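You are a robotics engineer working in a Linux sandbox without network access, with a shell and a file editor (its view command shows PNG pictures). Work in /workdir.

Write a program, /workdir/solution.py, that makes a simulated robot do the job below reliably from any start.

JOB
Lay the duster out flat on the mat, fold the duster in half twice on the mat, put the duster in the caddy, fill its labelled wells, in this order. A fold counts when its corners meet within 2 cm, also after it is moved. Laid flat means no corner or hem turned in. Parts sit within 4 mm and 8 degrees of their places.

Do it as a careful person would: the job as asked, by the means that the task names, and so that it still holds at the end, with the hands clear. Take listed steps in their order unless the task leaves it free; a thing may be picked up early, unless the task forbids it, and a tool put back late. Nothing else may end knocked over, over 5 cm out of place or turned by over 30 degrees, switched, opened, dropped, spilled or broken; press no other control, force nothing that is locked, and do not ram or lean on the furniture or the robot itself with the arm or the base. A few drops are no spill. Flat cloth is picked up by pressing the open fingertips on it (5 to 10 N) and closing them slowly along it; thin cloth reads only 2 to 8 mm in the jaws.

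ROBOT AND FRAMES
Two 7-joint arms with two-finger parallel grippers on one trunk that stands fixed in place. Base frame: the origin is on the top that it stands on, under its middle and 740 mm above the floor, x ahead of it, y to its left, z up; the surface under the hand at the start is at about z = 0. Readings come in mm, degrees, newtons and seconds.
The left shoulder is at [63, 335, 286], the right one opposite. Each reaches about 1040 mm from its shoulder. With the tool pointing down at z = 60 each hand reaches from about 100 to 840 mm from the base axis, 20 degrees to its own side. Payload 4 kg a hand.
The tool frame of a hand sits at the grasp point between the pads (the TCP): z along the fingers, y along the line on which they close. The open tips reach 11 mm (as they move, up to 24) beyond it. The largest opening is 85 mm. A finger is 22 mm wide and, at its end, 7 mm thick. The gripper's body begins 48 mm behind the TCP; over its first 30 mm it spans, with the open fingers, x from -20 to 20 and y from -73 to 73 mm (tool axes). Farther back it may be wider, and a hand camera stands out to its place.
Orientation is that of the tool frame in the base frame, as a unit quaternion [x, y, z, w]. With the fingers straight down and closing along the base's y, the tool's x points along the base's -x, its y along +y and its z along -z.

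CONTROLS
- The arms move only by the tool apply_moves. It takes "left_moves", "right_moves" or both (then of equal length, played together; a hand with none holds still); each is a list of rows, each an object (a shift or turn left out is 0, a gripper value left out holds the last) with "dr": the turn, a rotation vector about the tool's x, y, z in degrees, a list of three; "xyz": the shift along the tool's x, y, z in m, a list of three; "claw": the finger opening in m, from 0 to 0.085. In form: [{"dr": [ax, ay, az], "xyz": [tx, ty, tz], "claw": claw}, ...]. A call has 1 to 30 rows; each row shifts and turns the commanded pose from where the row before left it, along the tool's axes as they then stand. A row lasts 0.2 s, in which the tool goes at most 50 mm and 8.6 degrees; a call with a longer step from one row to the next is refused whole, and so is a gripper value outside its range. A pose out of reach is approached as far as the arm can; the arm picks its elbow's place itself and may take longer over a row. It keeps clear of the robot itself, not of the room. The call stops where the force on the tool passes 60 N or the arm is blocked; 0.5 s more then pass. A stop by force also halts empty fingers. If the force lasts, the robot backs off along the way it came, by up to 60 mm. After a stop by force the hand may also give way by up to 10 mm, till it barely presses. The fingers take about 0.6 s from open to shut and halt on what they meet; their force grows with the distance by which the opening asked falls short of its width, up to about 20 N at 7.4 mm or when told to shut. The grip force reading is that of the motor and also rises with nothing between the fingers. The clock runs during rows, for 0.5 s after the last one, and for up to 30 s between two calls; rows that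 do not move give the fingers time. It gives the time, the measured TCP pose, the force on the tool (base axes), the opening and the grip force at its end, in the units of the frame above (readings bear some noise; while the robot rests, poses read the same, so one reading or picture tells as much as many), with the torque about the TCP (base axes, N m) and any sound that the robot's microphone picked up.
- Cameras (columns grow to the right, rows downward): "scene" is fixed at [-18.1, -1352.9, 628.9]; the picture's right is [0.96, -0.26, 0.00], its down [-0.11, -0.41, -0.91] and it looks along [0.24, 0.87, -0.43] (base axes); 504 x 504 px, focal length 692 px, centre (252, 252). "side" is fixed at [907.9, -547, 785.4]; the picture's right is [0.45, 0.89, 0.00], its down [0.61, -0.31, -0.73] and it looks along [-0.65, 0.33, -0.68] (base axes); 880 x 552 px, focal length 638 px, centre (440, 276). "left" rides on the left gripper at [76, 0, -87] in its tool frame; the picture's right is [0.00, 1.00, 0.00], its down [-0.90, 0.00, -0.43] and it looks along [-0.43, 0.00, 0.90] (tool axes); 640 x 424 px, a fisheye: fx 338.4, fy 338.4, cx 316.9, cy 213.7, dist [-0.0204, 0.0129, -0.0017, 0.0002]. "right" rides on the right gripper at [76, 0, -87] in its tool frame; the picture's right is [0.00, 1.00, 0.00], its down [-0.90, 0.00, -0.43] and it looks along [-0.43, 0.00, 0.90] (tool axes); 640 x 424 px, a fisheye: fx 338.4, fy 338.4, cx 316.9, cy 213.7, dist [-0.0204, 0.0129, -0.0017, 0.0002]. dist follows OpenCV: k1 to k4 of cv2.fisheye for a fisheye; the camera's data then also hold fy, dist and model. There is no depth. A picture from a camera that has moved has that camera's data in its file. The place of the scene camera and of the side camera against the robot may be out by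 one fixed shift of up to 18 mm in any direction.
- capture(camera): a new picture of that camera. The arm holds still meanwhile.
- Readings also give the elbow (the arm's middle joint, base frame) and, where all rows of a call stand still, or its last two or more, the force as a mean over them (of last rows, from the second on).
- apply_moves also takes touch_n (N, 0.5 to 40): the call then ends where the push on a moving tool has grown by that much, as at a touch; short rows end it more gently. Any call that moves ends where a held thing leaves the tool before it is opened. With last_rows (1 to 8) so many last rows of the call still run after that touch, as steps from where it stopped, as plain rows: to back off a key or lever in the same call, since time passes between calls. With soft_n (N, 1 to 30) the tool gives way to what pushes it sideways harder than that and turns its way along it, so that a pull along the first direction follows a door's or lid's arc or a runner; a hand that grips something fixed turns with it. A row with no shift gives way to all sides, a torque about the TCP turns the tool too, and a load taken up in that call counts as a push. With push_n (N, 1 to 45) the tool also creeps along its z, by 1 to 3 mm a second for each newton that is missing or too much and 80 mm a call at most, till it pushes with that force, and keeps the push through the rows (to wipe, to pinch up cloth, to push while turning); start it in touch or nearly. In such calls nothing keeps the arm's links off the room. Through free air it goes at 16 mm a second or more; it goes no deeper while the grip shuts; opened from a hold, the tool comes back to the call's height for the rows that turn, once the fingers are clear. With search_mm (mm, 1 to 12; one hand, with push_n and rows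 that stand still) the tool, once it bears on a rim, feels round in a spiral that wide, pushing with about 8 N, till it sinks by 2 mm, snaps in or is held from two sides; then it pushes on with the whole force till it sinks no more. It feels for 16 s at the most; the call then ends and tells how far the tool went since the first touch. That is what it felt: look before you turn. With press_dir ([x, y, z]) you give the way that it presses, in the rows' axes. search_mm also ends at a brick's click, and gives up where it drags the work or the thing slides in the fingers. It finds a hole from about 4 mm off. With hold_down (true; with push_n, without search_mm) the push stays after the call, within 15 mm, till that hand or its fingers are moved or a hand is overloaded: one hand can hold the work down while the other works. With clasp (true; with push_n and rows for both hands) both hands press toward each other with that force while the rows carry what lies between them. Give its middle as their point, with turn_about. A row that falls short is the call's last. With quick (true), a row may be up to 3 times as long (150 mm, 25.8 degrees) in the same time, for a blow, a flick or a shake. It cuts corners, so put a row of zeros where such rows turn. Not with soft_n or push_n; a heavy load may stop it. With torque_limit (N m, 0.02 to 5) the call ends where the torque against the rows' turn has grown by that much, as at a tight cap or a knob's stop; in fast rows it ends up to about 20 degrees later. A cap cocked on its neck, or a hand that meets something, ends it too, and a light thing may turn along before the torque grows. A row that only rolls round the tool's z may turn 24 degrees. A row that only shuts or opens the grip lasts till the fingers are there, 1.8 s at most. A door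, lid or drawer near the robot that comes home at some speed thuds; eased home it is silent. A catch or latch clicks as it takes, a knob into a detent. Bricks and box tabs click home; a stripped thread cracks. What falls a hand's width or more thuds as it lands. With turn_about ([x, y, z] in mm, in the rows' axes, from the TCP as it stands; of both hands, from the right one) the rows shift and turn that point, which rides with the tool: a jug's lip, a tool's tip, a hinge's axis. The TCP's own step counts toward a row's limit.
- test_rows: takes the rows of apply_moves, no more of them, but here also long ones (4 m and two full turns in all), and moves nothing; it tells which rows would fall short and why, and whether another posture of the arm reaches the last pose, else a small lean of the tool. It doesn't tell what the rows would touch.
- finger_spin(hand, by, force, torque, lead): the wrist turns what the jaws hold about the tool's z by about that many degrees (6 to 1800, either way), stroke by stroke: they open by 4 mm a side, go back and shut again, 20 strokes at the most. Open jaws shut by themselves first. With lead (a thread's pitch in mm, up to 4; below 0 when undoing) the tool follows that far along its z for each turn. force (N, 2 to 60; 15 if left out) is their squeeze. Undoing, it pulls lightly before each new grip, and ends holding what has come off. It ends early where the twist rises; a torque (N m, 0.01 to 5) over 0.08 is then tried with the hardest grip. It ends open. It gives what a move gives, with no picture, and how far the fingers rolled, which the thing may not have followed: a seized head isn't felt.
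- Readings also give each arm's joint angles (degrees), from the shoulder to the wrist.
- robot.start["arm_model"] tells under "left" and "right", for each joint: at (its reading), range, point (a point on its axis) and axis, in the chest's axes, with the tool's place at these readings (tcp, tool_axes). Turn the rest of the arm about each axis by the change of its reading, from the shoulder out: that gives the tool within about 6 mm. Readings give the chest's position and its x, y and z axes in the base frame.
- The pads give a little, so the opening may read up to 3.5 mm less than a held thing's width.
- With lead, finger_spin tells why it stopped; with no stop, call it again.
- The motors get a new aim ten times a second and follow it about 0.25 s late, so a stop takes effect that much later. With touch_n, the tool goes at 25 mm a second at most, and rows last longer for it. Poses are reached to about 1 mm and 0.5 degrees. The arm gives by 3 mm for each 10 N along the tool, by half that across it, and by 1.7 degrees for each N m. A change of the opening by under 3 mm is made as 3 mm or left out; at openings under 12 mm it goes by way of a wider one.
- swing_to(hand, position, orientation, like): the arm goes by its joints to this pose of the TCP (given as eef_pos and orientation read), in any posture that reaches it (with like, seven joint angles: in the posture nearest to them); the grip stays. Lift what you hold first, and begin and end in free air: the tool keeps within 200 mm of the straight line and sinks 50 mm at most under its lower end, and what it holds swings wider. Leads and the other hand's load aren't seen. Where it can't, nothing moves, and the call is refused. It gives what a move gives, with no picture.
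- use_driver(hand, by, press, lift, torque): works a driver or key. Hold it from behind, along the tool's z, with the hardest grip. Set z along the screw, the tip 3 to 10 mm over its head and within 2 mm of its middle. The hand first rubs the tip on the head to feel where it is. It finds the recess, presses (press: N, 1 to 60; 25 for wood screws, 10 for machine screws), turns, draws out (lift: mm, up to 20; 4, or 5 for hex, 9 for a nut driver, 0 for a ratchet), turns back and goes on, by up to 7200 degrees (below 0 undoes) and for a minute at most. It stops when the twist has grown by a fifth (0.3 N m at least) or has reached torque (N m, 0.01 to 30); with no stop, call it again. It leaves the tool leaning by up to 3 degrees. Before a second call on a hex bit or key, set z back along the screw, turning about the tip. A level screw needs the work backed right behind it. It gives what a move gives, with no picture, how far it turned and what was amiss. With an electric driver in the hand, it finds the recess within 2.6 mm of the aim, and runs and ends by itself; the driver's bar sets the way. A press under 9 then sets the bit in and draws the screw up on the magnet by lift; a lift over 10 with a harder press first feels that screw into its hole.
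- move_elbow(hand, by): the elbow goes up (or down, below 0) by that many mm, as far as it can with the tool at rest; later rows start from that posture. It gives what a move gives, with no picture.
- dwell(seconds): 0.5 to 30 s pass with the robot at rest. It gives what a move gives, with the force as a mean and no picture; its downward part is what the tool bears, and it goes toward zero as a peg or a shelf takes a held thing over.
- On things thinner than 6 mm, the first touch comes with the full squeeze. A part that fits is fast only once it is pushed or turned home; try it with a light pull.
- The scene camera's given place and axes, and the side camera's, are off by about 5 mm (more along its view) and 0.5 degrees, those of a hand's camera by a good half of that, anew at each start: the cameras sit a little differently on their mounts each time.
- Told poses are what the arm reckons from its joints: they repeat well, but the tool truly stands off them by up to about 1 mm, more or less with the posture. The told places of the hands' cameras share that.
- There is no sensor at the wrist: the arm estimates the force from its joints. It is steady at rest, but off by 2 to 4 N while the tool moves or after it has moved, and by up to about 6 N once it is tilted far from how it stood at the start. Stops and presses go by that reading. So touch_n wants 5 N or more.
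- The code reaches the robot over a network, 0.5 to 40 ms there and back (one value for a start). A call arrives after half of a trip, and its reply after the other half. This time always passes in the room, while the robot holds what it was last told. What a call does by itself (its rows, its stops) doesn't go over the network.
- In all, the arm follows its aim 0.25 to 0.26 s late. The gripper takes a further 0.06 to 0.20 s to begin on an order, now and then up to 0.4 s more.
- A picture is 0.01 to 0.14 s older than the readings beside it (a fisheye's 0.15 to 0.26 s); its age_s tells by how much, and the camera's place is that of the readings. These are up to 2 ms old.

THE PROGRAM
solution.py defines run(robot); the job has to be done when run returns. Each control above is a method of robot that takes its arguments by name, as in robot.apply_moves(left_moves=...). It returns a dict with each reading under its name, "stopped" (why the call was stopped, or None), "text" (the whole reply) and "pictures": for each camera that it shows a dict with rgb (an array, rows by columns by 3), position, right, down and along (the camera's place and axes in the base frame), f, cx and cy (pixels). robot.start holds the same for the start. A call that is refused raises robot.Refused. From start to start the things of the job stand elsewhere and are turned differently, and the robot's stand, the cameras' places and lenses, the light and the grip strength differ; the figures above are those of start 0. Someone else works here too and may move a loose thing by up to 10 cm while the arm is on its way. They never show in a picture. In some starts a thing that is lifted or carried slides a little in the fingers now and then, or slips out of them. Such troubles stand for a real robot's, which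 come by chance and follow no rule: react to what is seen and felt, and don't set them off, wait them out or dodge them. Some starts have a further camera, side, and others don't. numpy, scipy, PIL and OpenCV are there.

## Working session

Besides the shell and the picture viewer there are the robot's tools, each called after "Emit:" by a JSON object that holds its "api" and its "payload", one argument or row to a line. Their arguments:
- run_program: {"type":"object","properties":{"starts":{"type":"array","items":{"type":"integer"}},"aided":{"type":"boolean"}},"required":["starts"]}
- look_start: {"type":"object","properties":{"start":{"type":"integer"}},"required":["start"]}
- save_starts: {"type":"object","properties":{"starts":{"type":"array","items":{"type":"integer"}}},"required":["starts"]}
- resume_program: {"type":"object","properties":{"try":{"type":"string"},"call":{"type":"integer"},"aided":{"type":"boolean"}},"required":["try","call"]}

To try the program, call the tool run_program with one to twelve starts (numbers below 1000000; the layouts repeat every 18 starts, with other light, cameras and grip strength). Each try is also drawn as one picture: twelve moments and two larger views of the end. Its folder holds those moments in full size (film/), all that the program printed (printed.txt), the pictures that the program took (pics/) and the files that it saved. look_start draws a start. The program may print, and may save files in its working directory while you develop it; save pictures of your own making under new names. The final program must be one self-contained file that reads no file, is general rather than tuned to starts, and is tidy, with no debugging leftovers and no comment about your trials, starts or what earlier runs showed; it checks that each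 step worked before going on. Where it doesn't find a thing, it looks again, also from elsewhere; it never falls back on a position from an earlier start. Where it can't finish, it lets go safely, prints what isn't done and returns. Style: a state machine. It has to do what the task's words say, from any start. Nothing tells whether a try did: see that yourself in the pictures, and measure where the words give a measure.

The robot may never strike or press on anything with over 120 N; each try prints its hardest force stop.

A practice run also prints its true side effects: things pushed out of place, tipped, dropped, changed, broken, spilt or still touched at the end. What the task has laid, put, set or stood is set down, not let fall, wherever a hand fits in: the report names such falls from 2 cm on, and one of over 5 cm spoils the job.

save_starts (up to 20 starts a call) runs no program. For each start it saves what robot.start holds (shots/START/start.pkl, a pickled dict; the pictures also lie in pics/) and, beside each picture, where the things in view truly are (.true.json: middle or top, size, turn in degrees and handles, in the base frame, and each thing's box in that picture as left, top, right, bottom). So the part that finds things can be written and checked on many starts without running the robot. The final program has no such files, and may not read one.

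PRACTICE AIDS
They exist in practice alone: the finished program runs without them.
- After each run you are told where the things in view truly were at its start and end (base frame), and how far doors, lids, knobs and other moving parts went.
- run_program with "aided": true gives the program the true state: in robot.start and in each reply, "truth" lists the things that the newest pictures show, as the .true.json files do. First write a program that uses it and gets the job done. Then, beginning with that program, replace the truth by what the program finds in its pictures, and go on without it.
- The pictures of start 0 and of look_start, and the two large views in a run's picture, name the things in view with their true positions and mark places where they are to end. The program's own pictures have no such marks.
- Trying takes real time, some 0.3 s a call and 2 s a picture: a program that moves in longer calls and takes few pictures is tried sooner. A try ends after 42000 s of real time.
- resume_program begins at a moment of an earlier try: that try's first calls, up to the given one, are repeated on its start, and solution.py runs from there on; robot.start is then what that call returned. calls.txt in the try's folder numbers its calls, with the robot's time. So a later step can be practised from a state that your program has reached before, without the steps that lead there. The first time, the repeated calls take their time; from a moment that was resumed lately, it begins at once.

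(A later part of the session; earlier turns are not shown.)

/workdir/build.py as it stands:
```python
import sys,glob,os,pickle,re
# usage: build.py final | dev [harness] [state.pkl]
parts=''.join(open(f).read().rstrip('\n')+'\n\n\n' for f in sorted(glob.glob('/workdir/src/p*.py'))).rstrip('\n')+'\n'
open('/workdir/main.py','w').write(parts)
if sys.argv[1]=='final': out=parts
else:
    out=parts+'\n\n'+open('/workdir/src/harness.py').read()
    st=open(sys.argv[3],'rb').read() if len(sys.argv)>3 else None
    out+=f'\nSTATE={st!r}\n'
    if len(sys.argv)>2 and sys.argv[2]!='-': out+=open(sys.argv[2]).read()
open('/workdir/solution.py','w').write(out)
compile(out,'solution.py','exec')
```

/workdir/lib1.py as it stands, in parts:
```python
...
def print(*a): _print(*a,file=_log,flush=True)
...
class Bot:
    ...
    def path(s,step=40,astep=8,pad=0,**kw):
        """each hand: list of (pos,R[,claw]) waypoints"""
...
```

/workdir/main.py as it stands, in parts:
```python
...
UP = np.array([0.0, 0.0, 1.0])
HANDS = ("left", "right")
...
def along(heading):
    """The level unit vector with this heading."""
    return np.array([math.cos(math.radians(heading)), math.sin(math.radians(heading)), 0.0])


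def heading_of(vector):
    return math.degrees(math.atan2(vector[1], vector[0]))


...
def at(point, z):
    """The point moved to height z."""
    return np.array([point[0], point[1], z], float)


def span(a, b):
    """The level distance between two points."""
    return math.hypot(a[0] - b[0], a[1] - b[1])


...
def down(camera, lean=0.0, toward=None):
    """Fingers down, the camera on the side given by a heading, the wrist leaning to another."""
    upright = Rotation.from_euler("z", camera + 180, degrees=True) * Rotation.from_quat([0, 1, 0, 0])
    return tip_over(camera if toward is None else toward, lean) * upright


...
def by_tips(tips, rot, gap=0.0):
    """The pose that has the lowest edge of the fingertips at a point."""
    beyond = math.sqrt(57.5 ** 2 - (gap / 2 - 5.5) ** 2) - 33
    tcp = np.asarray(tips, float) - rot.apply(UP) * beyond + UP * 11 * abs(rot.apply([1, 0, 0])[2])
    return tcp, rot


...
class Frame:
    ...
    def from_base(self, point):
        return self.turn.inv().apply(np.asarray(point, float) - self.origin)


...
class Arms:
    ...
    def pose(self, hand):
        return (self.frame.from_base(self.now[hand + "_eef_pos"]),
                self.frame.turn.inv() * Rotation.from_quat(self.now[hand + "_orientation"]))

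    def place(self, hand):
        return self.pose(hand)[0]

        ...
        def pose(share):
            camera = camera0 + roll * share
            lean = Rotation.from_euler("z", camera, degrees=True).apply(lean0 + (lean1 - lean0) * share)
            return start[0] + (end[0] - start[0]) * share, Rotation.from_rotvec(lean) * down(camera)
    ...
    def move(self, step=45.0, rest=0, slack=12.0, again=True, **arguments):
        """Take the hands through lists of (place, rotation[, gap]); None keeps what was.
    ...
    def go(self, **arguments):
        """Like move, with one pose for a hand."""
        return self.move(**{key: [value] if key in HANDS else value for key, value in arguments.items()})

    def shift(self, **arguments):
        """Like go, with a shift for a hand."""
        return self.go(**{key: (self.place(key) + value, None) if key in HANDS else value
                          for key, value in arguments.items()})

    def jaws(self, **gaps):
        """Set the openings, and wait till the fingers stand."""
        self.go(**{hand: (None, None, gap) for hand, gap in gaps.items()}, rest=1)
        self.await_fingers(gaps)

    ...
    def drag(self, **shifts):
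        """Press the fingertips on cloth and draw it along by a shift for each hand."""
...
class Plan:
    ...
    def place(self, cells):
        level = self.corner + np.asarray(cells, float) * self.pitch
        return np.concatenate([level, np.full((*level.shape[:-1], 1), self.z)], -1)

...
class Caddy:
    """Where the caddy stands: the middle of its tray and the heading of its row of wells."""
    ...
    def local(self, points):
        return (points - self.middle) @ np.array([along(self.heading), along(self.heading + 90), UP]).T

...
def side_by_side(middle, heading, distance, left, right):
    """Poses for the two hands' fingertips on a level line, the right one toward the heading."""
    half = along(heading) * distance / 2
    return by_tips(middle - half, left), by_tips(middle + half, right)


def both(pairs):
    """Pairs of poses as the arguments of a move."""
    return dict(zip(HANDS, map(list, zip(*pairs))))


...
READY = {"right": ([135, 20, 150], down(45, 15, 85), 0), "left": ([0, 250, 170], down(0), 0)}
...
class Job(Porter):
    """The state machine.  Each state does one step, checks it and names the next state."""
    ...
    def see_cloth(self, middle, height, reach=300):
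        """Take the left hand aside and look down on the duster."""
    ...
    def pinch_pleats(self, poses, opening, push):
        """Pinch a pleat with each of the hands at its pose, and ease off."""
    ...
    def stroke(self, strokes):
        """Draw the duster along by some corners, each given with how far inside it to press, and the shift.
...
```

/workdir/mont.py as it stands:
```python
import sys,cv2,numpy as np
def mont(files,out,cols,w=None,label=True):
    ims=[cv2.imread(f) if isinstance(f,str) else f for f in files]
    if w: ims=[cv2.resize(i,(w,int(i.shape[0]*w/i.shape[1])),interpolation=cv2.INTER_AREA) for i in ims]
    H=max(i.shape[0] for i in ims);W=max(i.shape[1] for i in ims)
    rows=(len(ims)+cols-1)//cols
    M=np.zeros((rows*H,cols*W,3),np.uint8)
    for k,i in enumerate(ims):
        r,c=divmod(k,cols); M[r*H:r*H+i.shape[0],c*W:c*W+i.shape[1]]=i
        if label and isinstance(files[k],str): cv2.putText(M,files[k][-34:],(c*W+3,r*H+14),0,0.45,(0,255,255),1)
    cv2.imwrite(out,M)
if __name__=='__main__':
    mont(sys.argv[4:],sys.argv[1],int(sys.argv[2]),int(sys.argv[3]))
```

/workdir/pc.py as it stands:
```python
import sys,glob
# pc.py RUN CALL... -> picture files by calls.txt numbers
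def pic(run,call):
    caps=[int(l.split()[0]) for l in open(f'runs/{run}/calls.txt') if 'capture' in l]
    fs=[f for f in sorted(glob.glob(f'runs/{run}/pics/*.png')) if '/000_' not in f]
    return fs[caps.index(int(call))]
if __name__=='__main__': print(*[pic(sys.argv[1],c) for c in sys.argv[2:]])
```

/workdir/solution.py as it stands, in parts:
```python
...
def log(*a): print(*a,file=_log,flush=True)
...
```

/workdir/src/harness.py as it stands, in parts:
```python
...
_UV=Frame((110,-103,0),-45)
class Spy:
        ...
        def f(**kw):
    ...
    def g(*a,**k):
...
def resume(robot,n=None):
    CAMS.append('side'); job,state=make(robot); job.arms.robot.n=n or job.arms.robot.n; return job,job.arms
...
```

```bash
cd /workdir && cat > f16.py <<'E'
import re,glob,sys,os,numpy as np,collections
R=collections.defaultdict(list); B={}
for d in sorted(glob.glob('runs/1[2-9]?_*')+glob.glob('runs/2??_*')):
    if not os.path.exists(d+'/log.txt'): continue
    st=''; c=None
    for l in open(d+'/log.txt'):
        if l.startswith('=='):
            if st=='fold_once' and l.split()[1] in('align','fold_twice') and c is not None:
                R[d[5:8]].append(np.r_[(c[0]-c[3])[:2],(c[1]-c[2])[:2]]); 
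                s=open(d+'/solution.py').read(); B[d[5:8]]=re.search(r'sum\(ends\) / 2[^\n]{0,22}|$',s)[0][13:]
                break
            st=l.split()[1]
        m=re.search(r'own (\[\[.*\]\]) D (\S+)',l)
        if m: c=np.array(eval(m[1]))
for k,v in R.items():
    v=np.array(v)
    if len(v)>=4 and k>=(sys.argv+['0'])[1]: print(k,len(v),B[k],'med',np.median(v,0),'AD',sorted(np.round(np.hypot(v[:,0],v[:,1])).astype(int).tolist()))
E
python f16.py
```

```text
140 6 , down(heading) med [-7.5 -7.  -7.  -8.5] AD [8, 10, 10, 10, 11, 13]
141 12 , down(heading) med [-8.5 -8.  -7.  -8.5] AD [9, 10, 10, 11, 11, 11, 12, 13, 13, 14, 19, 30]
143 11 , down(heading) med [-8. -8. -7. -9.] AD [9, 9, 10, 11, 11, 12, 12, 12, 12, 13, 16]
144 8  - [0, 2, 0], down(hea med [-8.5 -7.  -8.5 -8.5] AD [9, 10, 11, 11, 12, 12, 14, 37]
151 12  - [0, 2, 0], down(hea med [-8.  -8.  -7.5 -8. ] AD [8, 8, 9, 10, 11, 11, 11, 12, 12, 12, 13, 13]
156 4  - [0, 2, 0], down(hea med [-8.  -8.  -7.  -7.5] AD [11, 12, 12, 12]
161 12  - [0, 2, 0], down(hea med [-7.  -8.  -7.  -8.5] AD [6, 9, 9, 10, 10, 10, 11, 12, 12, 12, 21, 45]
165 12  - [0, 2, 0], down(hea med [-8. -8. -8. -9.] AD [9, 9, 11, 11, 11, 11, 12, 12, 13, 13, 29, 35]
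167 11  - [0, 2, 0], down(hea med [-9. -8. -9. -7.] AD [10, 11, 11, 11, 12, 12, 13, 13, 21, 22, 33]
175 12  + [0, self.aim, 0], d med [-7.5 -9.  -7.  -8. ] AD [9, 9, 9, 11, 11, 11, 12, 13, 13, 14, 31, 32]
177 12  + [0, self.aim, 0], d med [-9.  -9.5 -6.5 -9.5] AD [11, 11, 13, 13, 13, 13, 13, 13, 14, 15, 15, 41]
```

```bash
cd /workdir && cat f12.py; cat > f17.py <<'E'
import re,glob,sys,os,numpy as np,collections
R=collections.defaultdict(list)
for d in sorted(glob.glob('runs/1[4-9]?_*')+glob.glob('runs/2??_*')):
    if not os.path.exists(d+'/log.txt') or d[5:8]<(sys.argv+['0'])[1]: continue
    st=''; c=None; ab=0; z=None
    for l in open(d+'/log.txt'):
        if l.startswith('!!') and 'rise evenly' in l: ab+=1
        if l.startswith('=='):
            if l.split()[1]=='fold_once' and z is None and c is not None: z=c[3,2]
            if st=='fold_once' and l.split()[1] in('align','fold_twice') and c is not None:
                n=int(d.split('start')[1]); e=(c[0]-c[3])[:2]
                R[n%18].append((f'{d[5:8]}_{n}{e.tolist()}' if np.hypot(*e)>17 else f'{np.hypot(*e):.0f}')+f'z{z}'+'!'*ab)
                break
            st=l.split()[1]
        m=re.search(r'own (\[\[.*\]\]) D (\S+)',l)
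        if m: c=np.array(eval(m[1]))
for k in sorted(R): print(k,*R[k])
E
python f17.py
```

```text
import sys,re,glob,numpy as np,os
R=[]
f=lambda v: str(np.round(v).astype(int).tolist()).replace(' ','')
for d in sorted(sum((glob.glob(f'runs/{a}_*') for a in sys.argv[1:]),[])):
    if not os.path.exists(d+'/log.txt'): continue
    c0=None; st=''; g=0; c=None; hang=None; lay=None; pin=None; p=None; cs=None; want=None
    for l in open(d+'/log.txt'):
        if l.startswith('=='): st=l.split()[1]
        m=re.search(r' l \[(.*?)\].*gap=(\S+)',l)
        if m and st=='spread':
            p=np.array(list(map(float,m[1].split())))
            if g>20>float(m[2]) and p[2]<60:
                e=(c[3]-c[0])[:2]; e=e/np.linalg.norm(e); r=(p-c[3])[:2]; pin=(r@[e[1],-e[0]],r@e); gp=m[2]
            g=float(m[2])
        m=re.search(r'own (\[\[.*\]\]) D',l)
        if m:
            c=np.array(eval(m[1]))
            if st=='spread' and p is not None:
                if p[2]>400 and g<9: hang=c[3]-p; gh=g
                if p[2]<45 and p[0]<0 and g<9: lay=c[3]-p; pl=p
        if l.startswith('== smooth') and cs is None: cs=c
        if l.startswith('== fold_once'): c0=c
        if l.startswith('== align') and c0 is not None:
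            a=(c[0]-c[3])[:2]
            R.append((pin[1],'%-8s'%d[5:].replace('start',''),'pin %5.1f %5.1f'%pin,gh,'hang',f(hang),'lay',f(lay),'free',f(cs[3]-pl*[1,1,0]),'z',c0[3,2],f(a),'***'*int(np.linalg.norm(a)>18))); break
for r in sorted(R): print(*r[1:])
0 14z7 11z4 9z3 144_36[-27, 26]z14 8z4 161_72[-10, -18]z3 12z3 167_90[-20, -6]z4!! 13z3
1 141_1[-4, -19]z3 11z5 8z4 10z4 12z3 13z5
2 10z8 13z6 12z7 11z6 177_110[-14, -39]z5!!!
3 8z5 13z3 12z3 12z3! 13z3 13z5 13z6
4 11z6 9z7 161_76[-27, 36]z3 11z6 11z4 11z3
5 12z4 16z4 9z4 11z3 14z7
6 141_6[-23, -19]z9 11z3 13z6 175_96[-22, -23]z11 13z5
7 11z5 11z5 165_79[-22, -27]z8 167_79[-20, 26]z4 12z3 15z5!
8 13z7 10z4 12z4 11z3 165_80[-28, -8]z4 10z4 9z3 15z3
9 11z4 14z5 12z3 12z5 13z4 13z5
10 11z3 12z5 12z3 12z4 9z6 9z4 13z4
11 9z3 10z3 12z3 9z3 9z4 13z3
12 10z3 11z3 9z3 13z5 11z4
13 10z4 13z4 12z3 11z3 11z4 175_103[-24, -20]z12
14 10z4 9z6 11z3 12z4 11z4 14z5
15 13z5 12z5 10z4 10z6 11z5 11z3!
16 13z3 12z3 12z5 12z4 10z4 167_88[-12, -18]z3 9z3
17 10z3 12z4 11z8 6z4 11z13 11z3
```

```bash
cd /workdir && cat > x9.py <<'E'
@guarded
def run(robot):
    job,arms=resume(robot,1)
    arms.frame=_UV
    T=arms.robot.truth
    arms.robot.capture(camera='right')
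    t=T['caddy_top']; cad=Caddy(_UV.from_base(t['top']), t['yaw']-45)
    def tr(k):
        arms.robot.capture(camera='right')
        c=cad.local(_UV.from_base(np.array(T['duster']['own_corners']))); d=np.linalg.norm(c[:,None]-c[None],axis=-1)
        print(k,np.round(c[0]).astype(int).tolist(),np.round(c[1:]-c[0]).astype(int).tolist(),round(d.max()),T['duster']['top_z'],T['duster']['lies_open']); return c
    c=tr('start'); look=arms.pose('right')
    rot=down(cad.heading+90)
    for k,over in enumerate(((0,6),(3,5),(4,5))):
        tip=np.array([c[:,0].min(),c[:,1].max()]); sh=np.array([-111-over[0],111+over[1]])-tip
        pl=cad.place(*(tip+[36,-42]))
        arms.move(right=[(*by_tips(at(pl,60),rot),0),by_tips(at(pl,10),rot)])
        arms.drag(right=cad.place(*sh)-cad.place(0,0))
        arms.move(right=[(arms.place('right')+UP*60,None),look])
        c=tr(np.round(sh))
E
python build.py dev x9.py $(ls runs/177_start118/*put_in.pkl)
```

```text
(no output)
```

Emit:
{"api": "resume_program", "payload": {
  "try": "180_start124",
  "call": 140,
  "aided": true
}}

```text
start 124: the program ran to its end; ended at 296 s after 14 calls; force stops 0; side effects: none; picture: runs/182_start124/film.png
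truly, at the start (base frame, mm): duster middle [471.0, -451.0, 17.0], its own corners [[329.0, -489.0, 12.0], [496.0, -602.0, 5.0], [591.0, -472.0, 5.0], [430.0, -311.0, 5.0]], 35% lying open; mat top [110.0, -103.0, 2.0], turned 45.0 degrees; caddy top [469.0, -450.0, 4.0], turned 55.0 degrees; caddy middle [491.0, -419.0, 13.0], turned -35.0 degrees; tool oil dropper middle [200.0, -504.0, 54.0], turned -159.0 degrees; polish tin middle [381.0, -211.0, 23.0], turned 88.0 degrees; grease stick middle [316.0, -273.0, 40.0], turned 41.0 degrees; round brush middle [230.0, -375.0, 53.0], turned -62.0 degrees; deep twenty-four socket middle [585.0, -682.0, 33.0], turned -57.0 degrees; spark plug socket middle [641.0, -623.0, 32.0], turned -66.0 degrees; short thirty-two socket middle [524.0, -744.0, 19.0], turned 151.0 degrees; drive adaptor middle [705.0, -565.0, 20.0], turned -58.0 degrees; tall socket extension middle [639.0, -740.0, 63.0], turned -75.0 degrees; deep twenty-seven socket middle [699.0, -679.0, 33.0], turned -60.0 degrees; deep eighteen socket middle [576.0, -797.0, 33.0], turned 165.0 degrees
truly, at the end (base frame, mm): duster middle [461.0, -414.0, 9.0], its own corners [[443.0, -294.0, 18.0], [443.0, -295.0, 20.0], [435.0, -305.0, 18.0], [446.0, -296.0, 5.0]], 26% lying open; mat top [110.0, -103.0, 2.0], turned 45.0 degrees; caddy top [469.0, -450.0, 4.0], turned 55.0 degrees; caddy middle [491.0, -419.0, 13.0], turned -35.0 degrees; tool oil dropper middle [579.0, -127.0, 54.0], turned -159.0 degrees; polish tin middle [733.0, -312.0, 23.0], turned 87.0 degrees; grease stick middle [682.0, -227.0, 40.0], turned 41.0 degrees; round brush middle [629.0, -177.0, 53.0], turned -77.0 degrees; spark plug socket middle [641.0, -623.0, 32.0], turned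 -66.0 degrees; deep twenty-four socket middle [585.0, -682.0, 33.0], turned -57.0 degrees; drive adaptor middle [705.0, -565.0, 20.0], turned -58.0 degrees; short thirty-two socket middle [524.0, -744.0, 19.0], turned 151.0 degrees; tall socket extension middle [639.0, -740.0, 63.0], turned -75.0 degrees; deep twenty-seven socket middle [699.0, -679.0, 33.0], turned -60.0 degrees; short twenty-four socket middle [756.0, -619.0, 19.0], turned 175.0 degrees; deep eighteen socket middle [576.0, -797.0, 33.0], turned 165.0 degrees
start [-78, 106, 7] [[2, -5, 3], [2, -20, 7], [7, -7, -2]] 21 34.0 0.27
[-33.  11.] [-108, 112, 14] [[2, -1, 1], [1, -17, 1], [7, -3, -9]] 18 34.0 0.27
[-6.  4.] [-111, 113, 18] [[1, -2, 1], [0, -16, -1], [6, -1, -12]] 19 34.0 0.26
[-4.  3.] [-111, 113, 18] [[1, -1, 2], [0, -14, 0], [4, 0, -13]] 19 34.0 0.26
```

Emit:
{"api": "resume_program", "payload": {
  "try": "180_start122",
  "call": 184,
  "aided": true
}}

```text
start 122: the program ran to its end; ended at 397 s after 14 calls; force stops 0; side effects: none; picture: runs/183_start122/film.png
truly, at the start (base frame, mm): duster middle [435.0, -515.0, 17.0], its own corners [[290.0, -540.0, 12.0], [447.0, -667.0, 5.0], [553.0, -545.0, 5.0], [405.0, -372.0, 5.0]], 35% lying open; mat top [110.0, -103.0, 2.0], turned 45.0 degrees; caddy top [432.0, -514.0, 4.0], turned 50.0 degrees; caddy middle [458.0, -484.0, 13.0], turned -40.0 degrees; tool oil dropper middle [188.0, -400.0, 54.0], turned 135.0 degrees; polish tin middle [336.0, -277.0, 23.0], turned -133.0 degrees; grease stick middle [244.0, -361.0, 40.0], turned 47.0 degrees; round brush middle [297.0, -335.0, 53.0], turned -26.0 degrees; deep twenty-four socket middle [585.0, -682.0, 33.0], turned -57.0 degrees; short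 thirty-two socket middle [524.0, -744.0, 19.0], turned 151.0 degrees; tall socket extension middle [639.0, -740.0, 63.0], turned -75.0 degrees; spark plug socket middle [641.0, -623.0, 32.0], turned -66.0 degrees; deep eighteen socket middle [576.0, -797.0, 33.0], turned 165.0 degrees; deep twenty-seven socket middle [699.0, -679.0, 33.0], turned -60.0 degrees; drive adaptor middle [705.0, -565.0, 20.0], turned -58.0 degrees
truly, at the end (base frame, mm): duster middle [427.0, -481.0, 8.0], its own corners [[420.0, -356.0, 15.0], [422.0, -359.0, 16.0], [415.0, -371.0, 16.0], [418.0, -363.0, 5.0]], 26% lying open; mat top [110.0, -103.0, 2.0], turned 45.0 degrees; caddy top [432.0, -514.0, 4.0], turned 50.0 degrees; caddy middle [457.0, -484.0, 13.0], turned -40.0 degrees; tool oil dropper middle [596.0, -144.0, 54.0], turned 30.0 degrees; polish tin middle [715.0, -331.0, 23.0], turned -133.0 degrees; grease stick middle [646.0, -195.0, 40.0], turned -5.0 degrees; round brush middle [697.0, -246.0, 53.0], turned -26.0 degrees; deep twenty-four socket middle [585.0, -682.0, 33.0], turned -57.0 degrees; spark plug socket middle [641.0, -623.0, 32.0], turned -66.0 degrees; short thirty-two socket middle [524.0, -744.0, 19.0], turned 151.0 degrees; tall socket extension middle [639.0, -740.0, 63.0], turned -75.0 degrees; drive adaptor middle [705.0, -565.0, 20.0], turned -58.0 degrees; deep eighteen socket middle [576.0, -797.0, 33.0], turned 165.0 degrees; deep twenty-seven socket middle [699.0, -679.0, 33.0], turned -60.0 degrees; short twenty-four socket middle [756.0, -619.0, 19.0], turned 175.0 degrees
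start [-83, 110, 7] [[6, -5, 2], [10, -19, 4], [6, -12, -2]] 22 36.0 0.27
[-28.   7.] [-111, 113, 11] [[6, -4, 1], [9, -17, 2], [6, -10, -6]] 20 37.0 0.27
[-3.  3.] [-111, 113, 13] [[6, -2, 0], [9, -15, 0], [6, -8, -8]] 17 37.0 0.27
[-4.  3.] [-111, 113, 15] [[3, -1, 1], [6, -15, 1], [3, -7, -10]] 16 37.0 0.26
```

Emit:
{"api": "resume_program", "payload": {
  "try": "180_start128",
  "call": 217,
  "aided": true
}}

```text
start 128: the program ran to its end; ended at 494 s after 14 calls; force stops 0; side effects: none; picture: runs/184_start128/film.png
truly, at the start (base frame, mm): duster middle [370.0, -532.0, 17.0], its own corners [[224.0, -544.0, 12.0], [368.0, -685.0, 5.0], [484.0, -574.0, 5.0], [354.0, -388.0, 5.0]], 35% lying open; mat top [110.0, -103.0, 2.0], turned 45.0 degrees; caddy top [368.0, -531.0, 4.0], turned 44.0 degrees; caddy middle [395.0, -504.0, 13.0], turned -46.0 degrees; tool oil dropper middle [241.0, -413.0, 54.0], turned 10.0 degrees; polish tin middle [388.0, -253.0, 23.0], turned 132.0 degrees; grease stick middle [215.0, -357.0, 40.0], turned 127.0 degrees; round brush middle [288.0, -325.0, 53.0], turned -67.0 degrees; deep twenty-four socket middle [584.0, -682.0, 33.0], turned -57.0 degrees; spark plug socket middle [641.0, -624.0, 32.0], turned -66.0 degrees; short thirty-two socket middle [524.0, -744.0, 19.0], turned 151.0 degrees; drive adaptor middle [705.0, -565.0, 20.0], turned -58.0 degrees; tall socket extension middle [638.0, -740.0, 63.0], turned -75.0 degrees
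truly, at the end (base frame, mm): duster middle [370.0, -495.0, 9.0], its own corners [[376.0, -380.0, 5.0], [370.0, -375.0, 15.0], [372.0, -378.0, 16.0], [358.0, -383.0, 12.0]], 26% lying open; mat top [110.0, -103.0, 2.0], turned 45.0 degrees; caddy top [367.0, -531.0, 4.0], turned 44.0 degrees; caddy middle [395.0, -504.0, 13.0], turned -46.0 degrees; tool oil dropper middle [649.0, -196.0, 54.0], turned 10.0 degrees; polish tin middle [717.0, -332.0, 23.0], turned 132.0 degrees; grease stick middle [595.0, -146.0, 40.0], turned -113.0 degrees; round brush middle [699.0, -248.0, 53.0], turned -81.0 degrees; deep twenty-four socket middle [584.0, -682.0, 33.0], turned -57.0 degrees; short thirty-two socket middle [524.0, -744.0, 19.0], turned 151.0 degrees; spark plug socket middle [641.0, -624.0, 32.0], turned -66.0 degrees; tall socket extension middle [638.0, -740.0, 63.0], turned -75.0 degrees; deep eighteen socket middle [576.0, -797.0, 33.0], turned 165.0 degrees; drive adaptor middle [705.0, -565.0, 20.0], turned -58.0 degrees; deep twenty-seven socket middle [698.0, -679.0, 33.0], turned -60.0 degrees
start [-72, 99, 5] [[-3, -2, 7], [0, -12, 6], [-5, -21, 12]] 25 25.0 0.26
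[-33.  18.] [-102, 111, 5] [[-6, -1, 8], [-3, -6, 7], [-8, -19, 7]] 21 25.0 0.26
[-3.  5.] [-103, 112, 5] [[-6, -1, 8], [-3, -3, 8], [-8, -17, 6]] 20 24.0 0.26
[-4.  4.] [-102, 111, 5] [[-8, -1, 10], [-4, -1, 11], [-10, -15, 7]] 20 24.0 0.26
```

```bash
cd /workdir && python mont.py a.png 3 530 $(python pc.py 180_start128 153 158 163 168 171 177 184 190 205 2>/dev/null)
```

```text
(no output)
```

View /workdir/a.png

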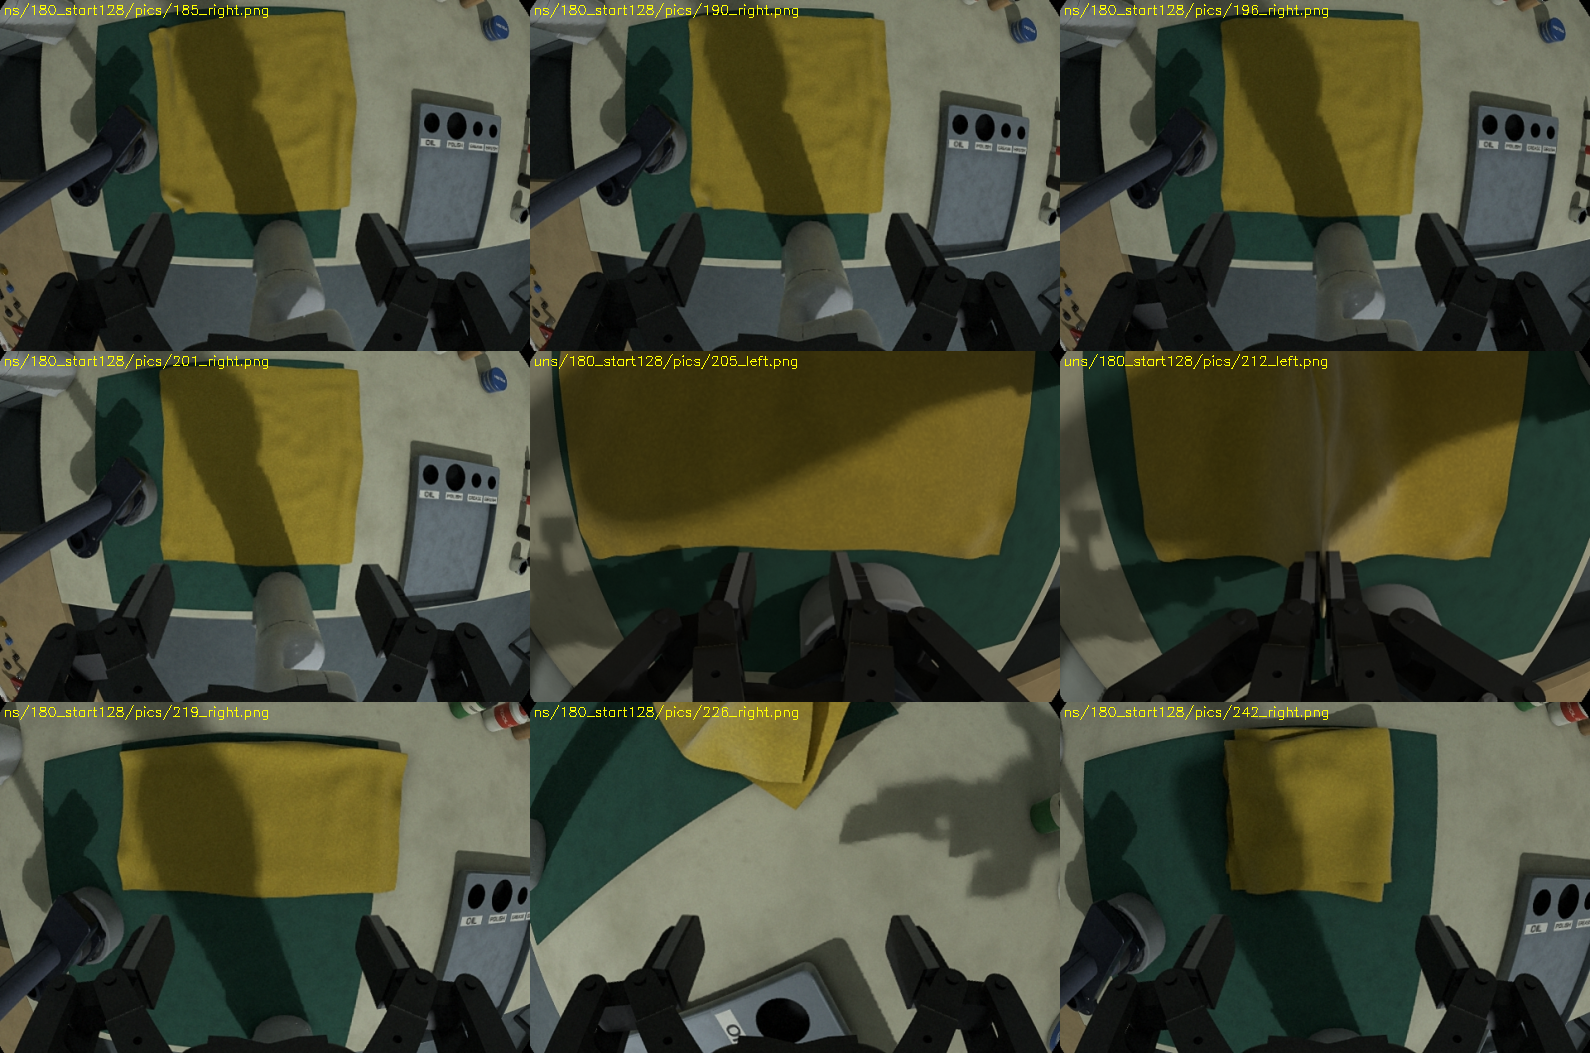

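```bash
cd /workdir && python mont.py a.png 3 530 $(python pc.py 180_start128 84 94 97 107 112 120 122 124 126 2>/dev/null); sed -n 97,112p runs/180_start128/calls.txt; cat runs/180_start128/printed.txt; ls runs/180_start128/pics | tr '\n' ' '
```

```text
97 195.9 s capture
98 196.9 s apply_moves
99 197.9 s apply_moves
100 206.7 s apply_moves
101 208.0 s apply_moves
102 209.3 s apply_moves
103 210.0 s apply_moves
104 227.7 s apply_moves
105 229.0 s apply_moves
106 230.4 s apply_moves
107 230.4 s capture
108 231.7 s apply_moves
109 233.0 s apply_moves
110 234.7 s apply_moves
111 237.0 s apply_moves
112 237.0 s capture
park: the oil is not in the hand
fold_once: the duster does not rise evenly
fill: the polish is not in the hand
The job is done.
000_left.json 000_left.png 000_right.json 000_right.png 000_scene.json 000_scene.png 000_side.json 000_side.png 001_right.json 001_right.png 003_right.json 003_right.png 006_right.json 006_right.png 008_right.json 008_right.png 011_right.json 011_right.png 013_right.json 013_right.png 016_right.json 016_right.png 022_right.json 022_right.png 025_right.json 025_right.png 032_right.json 032_right.png 038_right.json 038_right.png 041_right.json 041_right.png 048_right.json 048_right.png 055_right.json 055_right.png 058_right.json 058_right.png 064_right.json 064_right.png 066_right.json 066_right.png 069_right.json 069_right.png 072_right.json 072_right.png 074_right.json 074_right.png 080_right.json 080_right.png 083_right.json 083_right.png 090_right.json 090_right.png 105_right.json 105_right.png 111_right.json 111_right.png 117_right.json 117_right.png 121_left.json 121_left.png 133_left.json 133_left.png 138_right.json 138_right.png 141_right.json 141_right.png 143_right.json 143_right.png 145_right.json 145_right.png 148_right.json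 148_right.png 150_right.json 150_right.png 152_right.json 152_right.png 154_right.json 154_right.png 185_right.json 185_right.png 190_right.json 190_right.png 196_right.json 196_right.png 201_right.json 201_right.png 205_left.json 205_left.png 212_left.json 212_left.png 219_right.json 219_right.png 226_right.json 226_right.png 231_right.json 231_right.png 234_right.json 234_right.png 242_right.json 242_right.png 245_right.json 245_right.png 255_right.json 255_right.png 257_right.json 257_right.png 263_right.json 263_right.png 265_right.json 265_right.png 267_right.json 267_right.png 274_right.json 274_right.png 284_right.json 284_right.png 286_right.json 286_right.png 288_right.json 288_right.png 290_right.json 290_right.png 296_right.json 296_right.png 298_right.json 298_right.png 304_right.json 304_right.png 309_right.json 309_right.png 311_right.json 311_right.png 313_right.json 313_right.png 321_right.json 321_right.png 326_right.json 326_right.png 328_right.json 328_right.png 330_right.json 330_right.png 336_right.json 336_right.png 342_right.json 342_right.png 344_right.json 344_right.png 346_right.json 346_right.png 353_right.json 353_right.png 358_right.json 358_right.png 360_right.json 360_right.png 362_right.json 362_right.png 369_right.json 369_right.png 374_right.json 374_right.png 376_right.json 376_right.png 378_right.json 378_right.png 385_right.json 385_right.png 387_right.json 387_right.png 
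```

View /workdir/a.png

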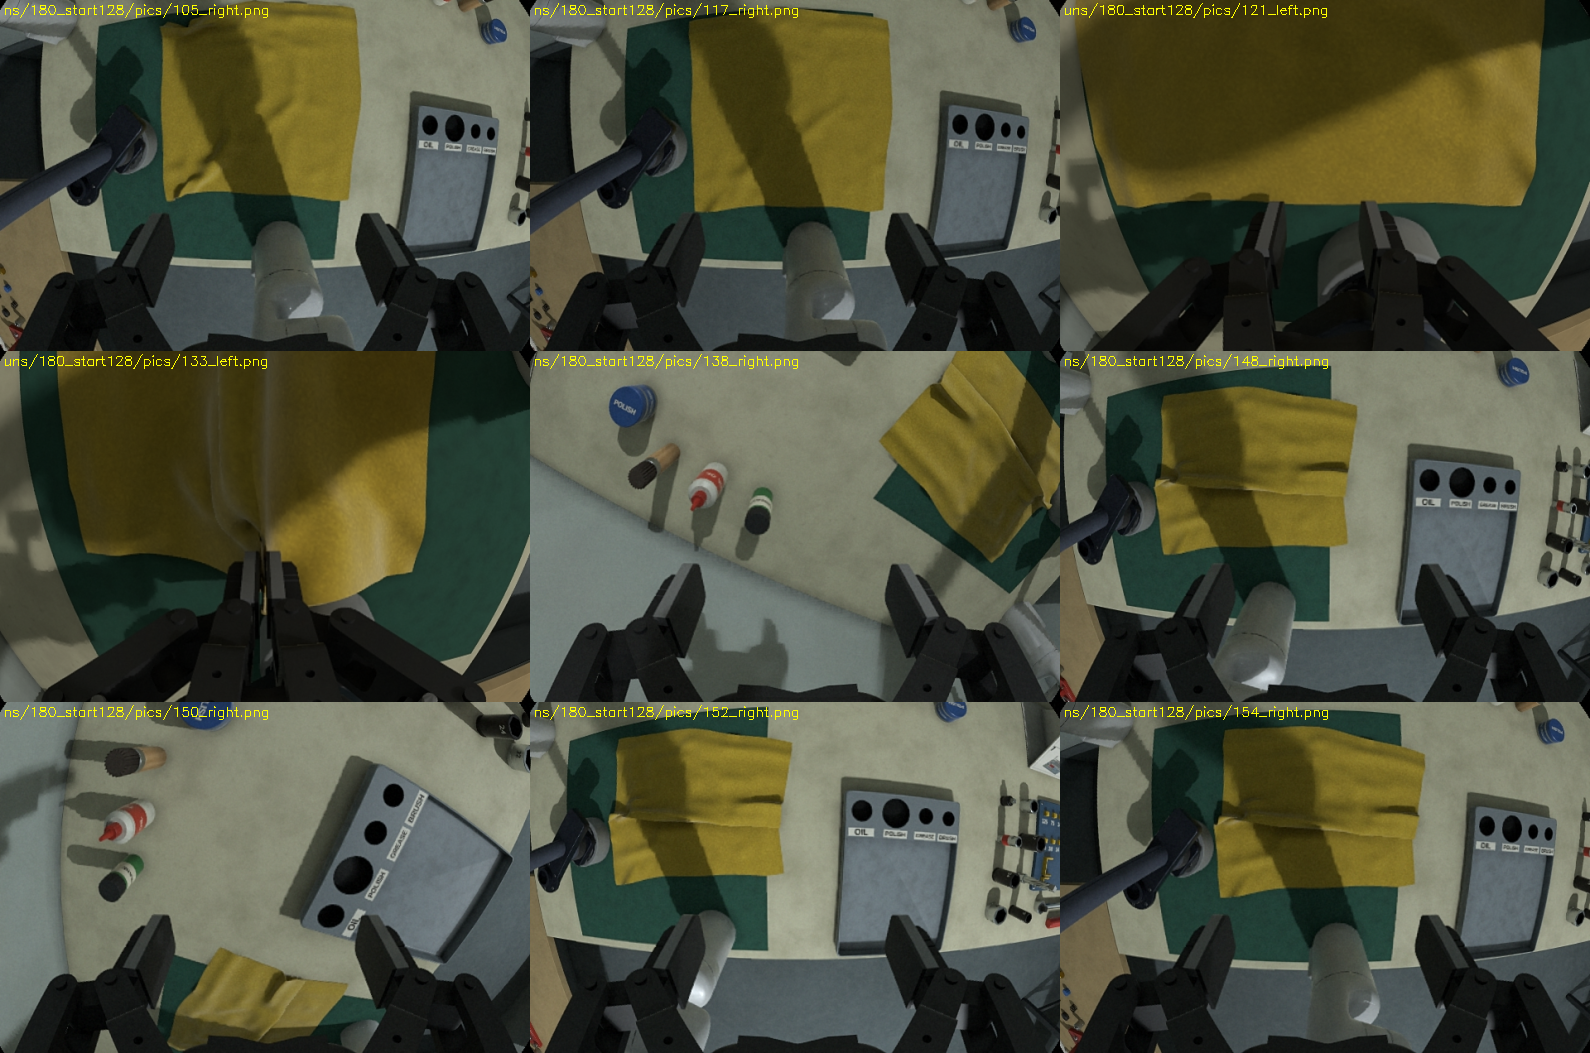

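```bash
cd /workdir && cat > f18.py <<'E'
import re,glob,sys,os,numpy as np
for d in sorted(sum((glob.glob(f'runs/{a}_*') for a in sys.argv[1:]),[])):
    if not os.path.exists(d+'/log.txt'): continue
    st=''; c=None; out=[]; g={'l':85,'r':85}; t=0; tp=0; F={}; P={}; after=0
    for l in open(d+'/log.txt'):
        if l.startswith('!!') and st=='fold_once': out.append('ABORT |')
        if l.startswith('=='):
            if st=='fold_once' and l.split()[1] in('align','fold_twice'):
                e=(c[0]-c[3])[:2]; out.append(str(e.tolist())+'***'*int(np.hypot(*e)>18)); break
            st=l.split()[1]
        m=re.search(r'own (\[\[.*\]\]) D (\S+)',l)
        if m: c=np.array(eval(m[1]))
        m=re.match(r'#\d+ t=(\S+) \w+ (\w) \[(.*?)\] F=\[(.*?)\] gap=(\S+)',l)
        if m:
            h=m[2]; p=np.array(m[3].split(),float); f=np.array(m[4].split(),float)
            if float(m[1])!=t: tp,t=t,float(m[1])
            if st=='fold_once' and h=='l' and after: out.append('g'+m[5]); after=0
            if st=='fold_once' and h=='l' and g[h]>20>float(m[5]):
                mid=(c[0]+c[3])/2
                out.append(f'{t-tp:.0f}s F0={F[h][2]:.0f} F={f[2]:.0f} z{p[2]:.1f} o{p[0]-mid[0]:.0f},{p[1]-mid[1]:.1f}'); after=1
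            g[h]=float(m[5]); F[h]=f
    if out: print(d[5:].replace('start',''),*out)
E
python f18.py 161 165 167 175 177
```

```text
161_66 4s F0=-2 F=5 z27.5 o31,-1.8 g2.5 [-5, -8]
161_67 18s F0=1 F=7 z27.6 o32,-1.9 g2.0 [-8, -8]
161_68 4s F0=2 F=8 z27.5 o29,-1.3 g2.4 [-7, -10]
161_69 8s F0=4 F=6 z28.0 o31,-3.6 g2.3 [-10, 0]
161_70 4s F0=-2 F=5 z27.5 o30,-3.5 g2.4 [-6, -8]
161_71 9s F0=0 F=4 z27.8 o30,-1.4 g2.5 [-2, -6]
161_72 9s F0=-2 F=4 z28.0 o30,-0.8 g2.5 [-10, -18]***
161_73 14s F0=-1 F=5 z27.7 o30,-2.7 g1.9 [-7, -7]
161_74 4s F0=-1 F=5 z27.6 o30,0.1 g2.3 [-7, -10]
161_75 10s F0=2 F=6 z27.8 o29,-0.7 g2.3 [-8, -9]
161_76 14s F0=1 F=6 z27.6 o31,-3.4 g2.7 [-27, 36]***
161_77 4s F0=1 F=5 z28.0 o28,0.1 g2.6 [-6, -7]
165_75 4s F0=5 F=6 z27.5 o30,-3.6 g0.0 9s F0=4 F=5 z28.0 o25,-4.1 g0.0 ABORT | 4s F0=3 F=6 z28.1 o29,-4.3 g1.7 14s F0=3 F=5 z27.9 o31,-5.8 g2.3 ABORT | 8s F0=5 F=5 z27.8 o26,-1.9 g2.0 [-12, 0]
165_76 8s F0=-2 F=6 z27.7 o30,-3.4 g2.3 [-10, -5]
165_78 8s F0=-0 F=6 z27.5 o31,-2.1 g2.3 [-10, -9]
165_79 14s F0=-1 F=5 z27.8 o29,-2.6 g2.0 [-22, -27]***
165_80 4s F0=-1 F=6 z27.5 o31,0.9 g2.3 [-28, -8]***
165_81 18s F0=1 F=3 z27.8 o31,-2.0 g2.0 [-7, -10]
165_82 18s F0=0 F=7 z27.8 o30,-3.2 g2.5 [-8, -4]
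165_83 4s F0=-1 F=5 z27.6 o30,-0.1 g2.4 [-4, -8]
165_84 9s F0=1 F=4 z27.7 o30,-3.3 g2.1 [-6, -12]
165_85 13s F0=0 F=6 z27.4 o31,-2.1 g2.3 [-8, -7]
165_86 5s F0=2 F=5 z28.1 o31,-1.9 g2.5 [-7, -9]
165_87 9s F0=-0 F=5 z27.6 o30,-2.6 g2.4 [-8, -7]
167_72 13s F0=-1 F=6 z27.9 o33,-1.2 g2.0 [-7, -10]
167_75 4s F0=5 F=8 z27.6 o30,-2.5 g2.3 [-10, -9]
167_79 22s F0=1 F=6 z27.9 o32,-3.9 g2.0 [-20, 26]***
167_80 13s F0=-1 F=5 z27.8 o29,-2.5 g2.3 [-8, -6]
167_88 10s F0=0 F=6 z27.4 o31,-3.2 g2.4 [-12, -18]***
167_89 4s F0=1 F=6 z27.7 o28,0.8 g2.3 [-9, -7]
167_90 8s F0=-1 F=6 z27.4 o32,-3.5 g1.1 6s F0=-1 F=7 z27.3 o31,-7.9 g2.2 ABORT | 4s F0=-0 F=7 z27.5 o32,-3.1 g1.9 ABORT | 8s F0=1 F=6 z27.4 o32,-2.6 g1.9 [-20, -6]***
167_91 13s F0=1 F=5 z27.6 o31,-2.2 g2.3 [-8, -9]
167_92 4s F0=0 F=5 z27.6 o31,-1.4 g2.4 [-8, -8]
167_93 22s F0=1 F=6 z28.1 o31,-3.9 g2.7 [-12, 4]
167_94 18s F0=0 F=6 z27.5 o31,-2.9 g2.2 [-8, -8]
175_100 8s F0=-1 F=5 z27.6 o26,-2.8 g4.1 ABORT | 8s F0=1 F=5 z27.5 o26,-2.9 g2.3 [-8, -4]
175_101 4s F0=2 F=6 z27.6 o29,0.4 g2.0 [-8, -10]
175_102 4s F0=3 F=8 z27.4 o30,-2.0 g2.5 [-7, -9]
175_103 4s F0=-1 F=5 z27.8 o28,2.2 g2.3 [-24, -20]***
175_104 3s F0=0 F=5 z27.7 o30,0.4 g2.4 [-8, -11]
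175_105 4s F0=-1 F=7 z27.6 o32,1.3 g2.4 ABORT | 4s F0=-1 F=7 z27.7 o32,0.2 g2.4 [-7, -9]
175_106 3s F0=2 F=6 z27.7 o28,-2.7 g2.3 [-7, -6]
175_95 10s F0=1 F=6 z27.6 o31,-0.3 g1.9 [-7, -9]
175_96 14s F0=1 F=5 z27.4 o28,1.6 g2.6 [-22, -23]***
175_97 13s F0=1 F=4 z27.4 o32,1.9 g1.9 [-6, -10]
175_98 10s F0=-1 F=7 z27.7 o29,0.4 g2.0 [-5, -8]
175_99 14s F0=2 F=6 z27.7 o31,-1.6 g2.5 [-10, -9]
177_107 4s F0=-0 F=5 z27.5 o30,0.0 g2.3 [-7, -9]
177_108 9s F0=-0 F=6 z27.7 o30,0.5 g2.9 [-11, -7]
177_109 8s F0=-1 F=5 z27.6 o30,1.8 g2.6 [-9, -9]
177_110 4s F0=1 F=5 z27.6 o31,0.6 g2.4 ABORT | 8s F0=-2 F=6 z27.9 o31,4.3 g2.1 ABORT | 13s F0=1 F=6 z28.0 o30,3.4 g2.8 ABORT | 4s F0=0 F=6 z28.1 o31,3.3 g2.4 [-14, -39]***
177_111 4s F0=0 F=6 z27.3 o30,-1.2 g1.9 [-7, -11]
177_112 9s F0=1 F=5 z28.1 o32,0.0 g2.3 [-7, -8]
177_113 9s F0=2 F=5 z28.0 o31,0.0 g1.9 [-10, -10]
177_114 14s F0=-1 F=5 z27.5 o31,-2.5 g1.9 [-9, -10]
177_115 13s F0=1 F=5 z27.9 o31,0.2 g2.4 ABORT | 9s F0=0 F=6 z28.0 o29,1.9 g2.4 [-10, -11]
177_116 4s F0=0 F=4 z27.5 o29,0.5 g2.4 [-12, -9]
177_117 9s F0=-1 F=7 z27.7 o30,0.3 g2.4 [-9, -9]
177_118 13s F0=-1 F=5 z27.4 o30,-1.3 g1.9 [-7, -11]
```

```bash
cd /workdir && python f12.py 141 143 144 151 161 165 167 175 177 | awk '{print $1,$3,$4,$5,$13,$14}' | paste - - - | column -t
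```

```text
bash: column: command not found
```

```bash
cd /workdir && python f12.py 141 143 144 151 161 165 167 175 177 | awk '{print $1,$3,$4,$5,"z"$13,($14 ~ /\*/ ? $14 : "")}' | paste -d'|' - - - -
```

```text
167_89 17.8 -34.2 2.3 z13 |161_70 7.9 -33.8 2.4 z4 |177_107 12.9 -33.5 2.3 z3 |177_114 10.9 -33.3 1.9 z5 
144_42 13.7 -32.6 2.4 z3 |177_116 14.0 -31.3 2.4 z3 |161_77 10.5 -31.2 2.6 z4 |177_112 15.4 -31.0 2.3 z3 
177_118 12.2 -30.9 2.2 z4 |177_111 17.3 -30.7 1.9 z6 |151_54 12.4 -30.7 2.3 z4 |151_50 14.0 -30.7 2.4 z3 
177_115 12.2 -30.5 2.4 z5 |177_113 11.9 -29.9 2.6 z7 |165_83 9.2 -29.5 2.4 z4 |161_75 16.0 -29.5 2.0 z3 
161_71 7.5 -29.0 2.5 z4 |177_110 14.8 -29.0 2.4 z5 |167_72 10.4 -28.9 2.5 z3 |143_19 10.5 -28.8 2.4 z5 
167_91 7.5 -28.7 2.1 z3 |144_29 12.2 -28.7 2.3 z3 |161_68 15.7 -28.5 2.4 z4 |143_28 11.5 -28.4 2.4 z5 
175_98 12.2 -28.2 2.4 z3 |161_66 12.1 -28.1 2.5 z3 |161_73 11.3 -28.1 2.4 z4 |167_93 16.2 -28.1 2.1 z5 
151_52 13.0 -27.8 2.4 z4 |175_101 11.9 -27.8 2.3 z3 |167_80 13.4 -27.6 2.3 z4 |144_34 11.4 -27.6 2.3 z5 
151_55 13.3 -27.6 2.4 z4 |165_78 10.9 -27.5 2.3 z6 |151_51 12.5 -27.5 2.1 z4 |143_23 12.0 -27.4 2.2 z4 
177_117 10.9 -27.4 2.4 z5 |144_0 10.8 -27.3 2.5 z3 |144_44 10.5 -27.3 2.3 z4 |151_45 14.9 -27.3 2.4 z3 
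175_103 13.3 -27.3 2.3 z12 |165_87 12.9 -27.1 2.4 z5 |167_79 12.6 -27.1 2.5 z4 |151_48 12.6 -27.1 2.3 z3 
143_14 12.4 -27.0 2.0 z6 |161_72 13.0 -26.8 2.5 z3 |167_75 14.0 -26.8 2.0 z3 |143_33 16.1 -26.7 2.3 z5 
175_100 9.8 -26.7 2.3 z3 |165_86 14.5 -26.7 2.0 z4 |175_95 11.7 -26.6 2.4 z3 |165_84 13.2 -26.5 2.3 z5 
175_106 15.5 -26.5 2.0 z3 |175_99 12.3 -26.5 2.5 z4 |175_96 11.9 -26.4 2.6 z11 |165_75 14.5 -26.4 2.0 z3 
165_85 12.0 -26.3 2.3 z4 |167_94 15.0 -26.1 1.9 z4 |151_56 15.6 -26.1 2.3 z6 |165_76 12.2 -26.0 2.3 z6 
151_47 11.7 -26.0 2.3 z3 |144_36 14.9 -26.0 2.3 z14 |143_22 12.7 -25.7 2.0 z7 |175_104 13.4 -25.7 2.4 z5 
175_105 15.0 -25.7 1.9 z3 |161_74 14.7 -25.6 2.3 z7 |161_69 13.6 -25.5 2.3 z6 |161_76 13.2 -25.5 1.9 z3 
175_97 14.6 -25.4 1.5 z3 |167_90 11.1 -25.3 2.2 z3 |167_92 14.9 -25.3 2.4 z6 |151_46 11.1 -25.2 2.6 z3 
143_21 16.6 -25.2 2.8 z3 |143_0 15.1 -25.1 2.5 z4 |165_80 15.9 -24.8 2.3 z4 |143_35 14.1 -24.8 2.4 z4 
165_79 13.8 -24.7 2.5 z8 |165_82 13.3 -24.6 2.0 z6 |144_9 13.8 -24.5 2.0 z5 |175_102 11.3 -24.5 2.5 z4 
144_43 14.0 -24.4 2.4 z5 |165_81 16.1 -24.2 2.0 z5 |151_49 13.5 -24.1 2.4 z4 |161_67 13.3 -23.9 2.5 z3 
167_88 18.6 -23.6 2.8 z3 |151_53 12.9 -22.9 1.9 z8 |177_109 18.7 -22.7 2.6 z5 |143_29 12.9 -22.7 2.3 z3 
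143_34 12.9 -19.4 2.3 z3 |177_108 17.7 -12.7 3.6 z3 ||
```

```bash
cd /workdir && cat > x10.py <<'E'
V={
'cur':[(96,30,150),(92,62,120),(88,120,65),(85,172,20),(84,208,12)],
'graze':[(102,-23,166),(98,40,152),(94,80,135),(88,140,80),(85,185,25),(84,208,12)],
'roll':[(102,-23,166),(100,15,150),(96,50,128),(92,110,122),(88,160,70),(85,195,25),(84,208,12)],
'late':[(102,-23,166),(100,5,148),(96,30,120),(92,85,65),(88,135,20),(84,208,12)],
}
def fold_once(self):
    arms=self.arms; T=arms.robot.truth
    def own(): return _UV.from_base(np.array(T['duster']['own_corners']))
    if not getattr(self,'creased',0):
        self.creased=1; log('D0',own()[3])
        for k in range(2):
            if own()[3,2]>=7: break
            p=self.shape.corners[3]+[16,-16,0]; rot=down(45)
            arms.move(left=[READY['left'],(*by_tips(at(p,60),rot,30),30)])
            self.pinch_pleats({'left':by_tips(at(p,6),rot,30)},30,5.5)
            arms.jaws(left=30); arms.shift(left=UP*90)
            self.stroke({3:([30,24,0],np.array([-3.,3,0]))})
            self.see_cloth([90,45],480); log('D1',own()[3])
    corners=self.shape.corners.copy(); corners[3]=corners[0]+corners[2]-corners[1]
    ends = (corners[0] + corners[3]) / 2, (corners[1] + corners[2]) / 2
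    heading, distance = heading_of(ends[1] - ends[0]), span(*ends) - 56
    middle, rot = sum(ends) / 2, down(heading)
    places = [middle + along(heading) * side * distance / 2 for side in (-1, 1)]
    def line(*places): return both(side_by_side(place, 0, distance - 2, down(0), down(0)) for place in np.array(places, float))
    def over_ends(height): return {hand: by_tips(at(place, height), rot, 36) for hand, place in zip(HANDS, places)}
    out=[f'Dz {own()[3,2]:.0f}']
    arms.go(right=(at(places[1], 170), rot, 36), left=(at(places[0] + [15, 60, 0], 190), rot, 36))
    arms.go(**over_ends(60), rest=1)
    self.pinch_pleats(over_ends(6), 36, 5.5)
    arms.move(step=25, rest=4, **line((106, middle[1], 195)))
    def tr(i=0,j=3):
        c=own(); return str(np.round(c[i]-c[j])[:2].astype(int).tolist()).replace(' ','')
    order=list(V); r=int(self.caddy.middle[0])%4; order=order[r:]+order[:r]
    for k in order*2:
        arms.move(step=10.5,rest=1,**line((102,-23,195))); h=tr()
        arms.move(step=20,**line(*V[k])); out.append(f'{k} h{h} {tr()} {tr(1,2)}')
        log('RES',out[0],out[-1])
        arms.move(step=30,rest=3,**line((92,120,150),(102,47,195)))
    return 'done'
Job.fold_once=fold_once
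Job.finish=lambda s,d:None
E
python build.py dev x10.py
```

```text
(no output)
```

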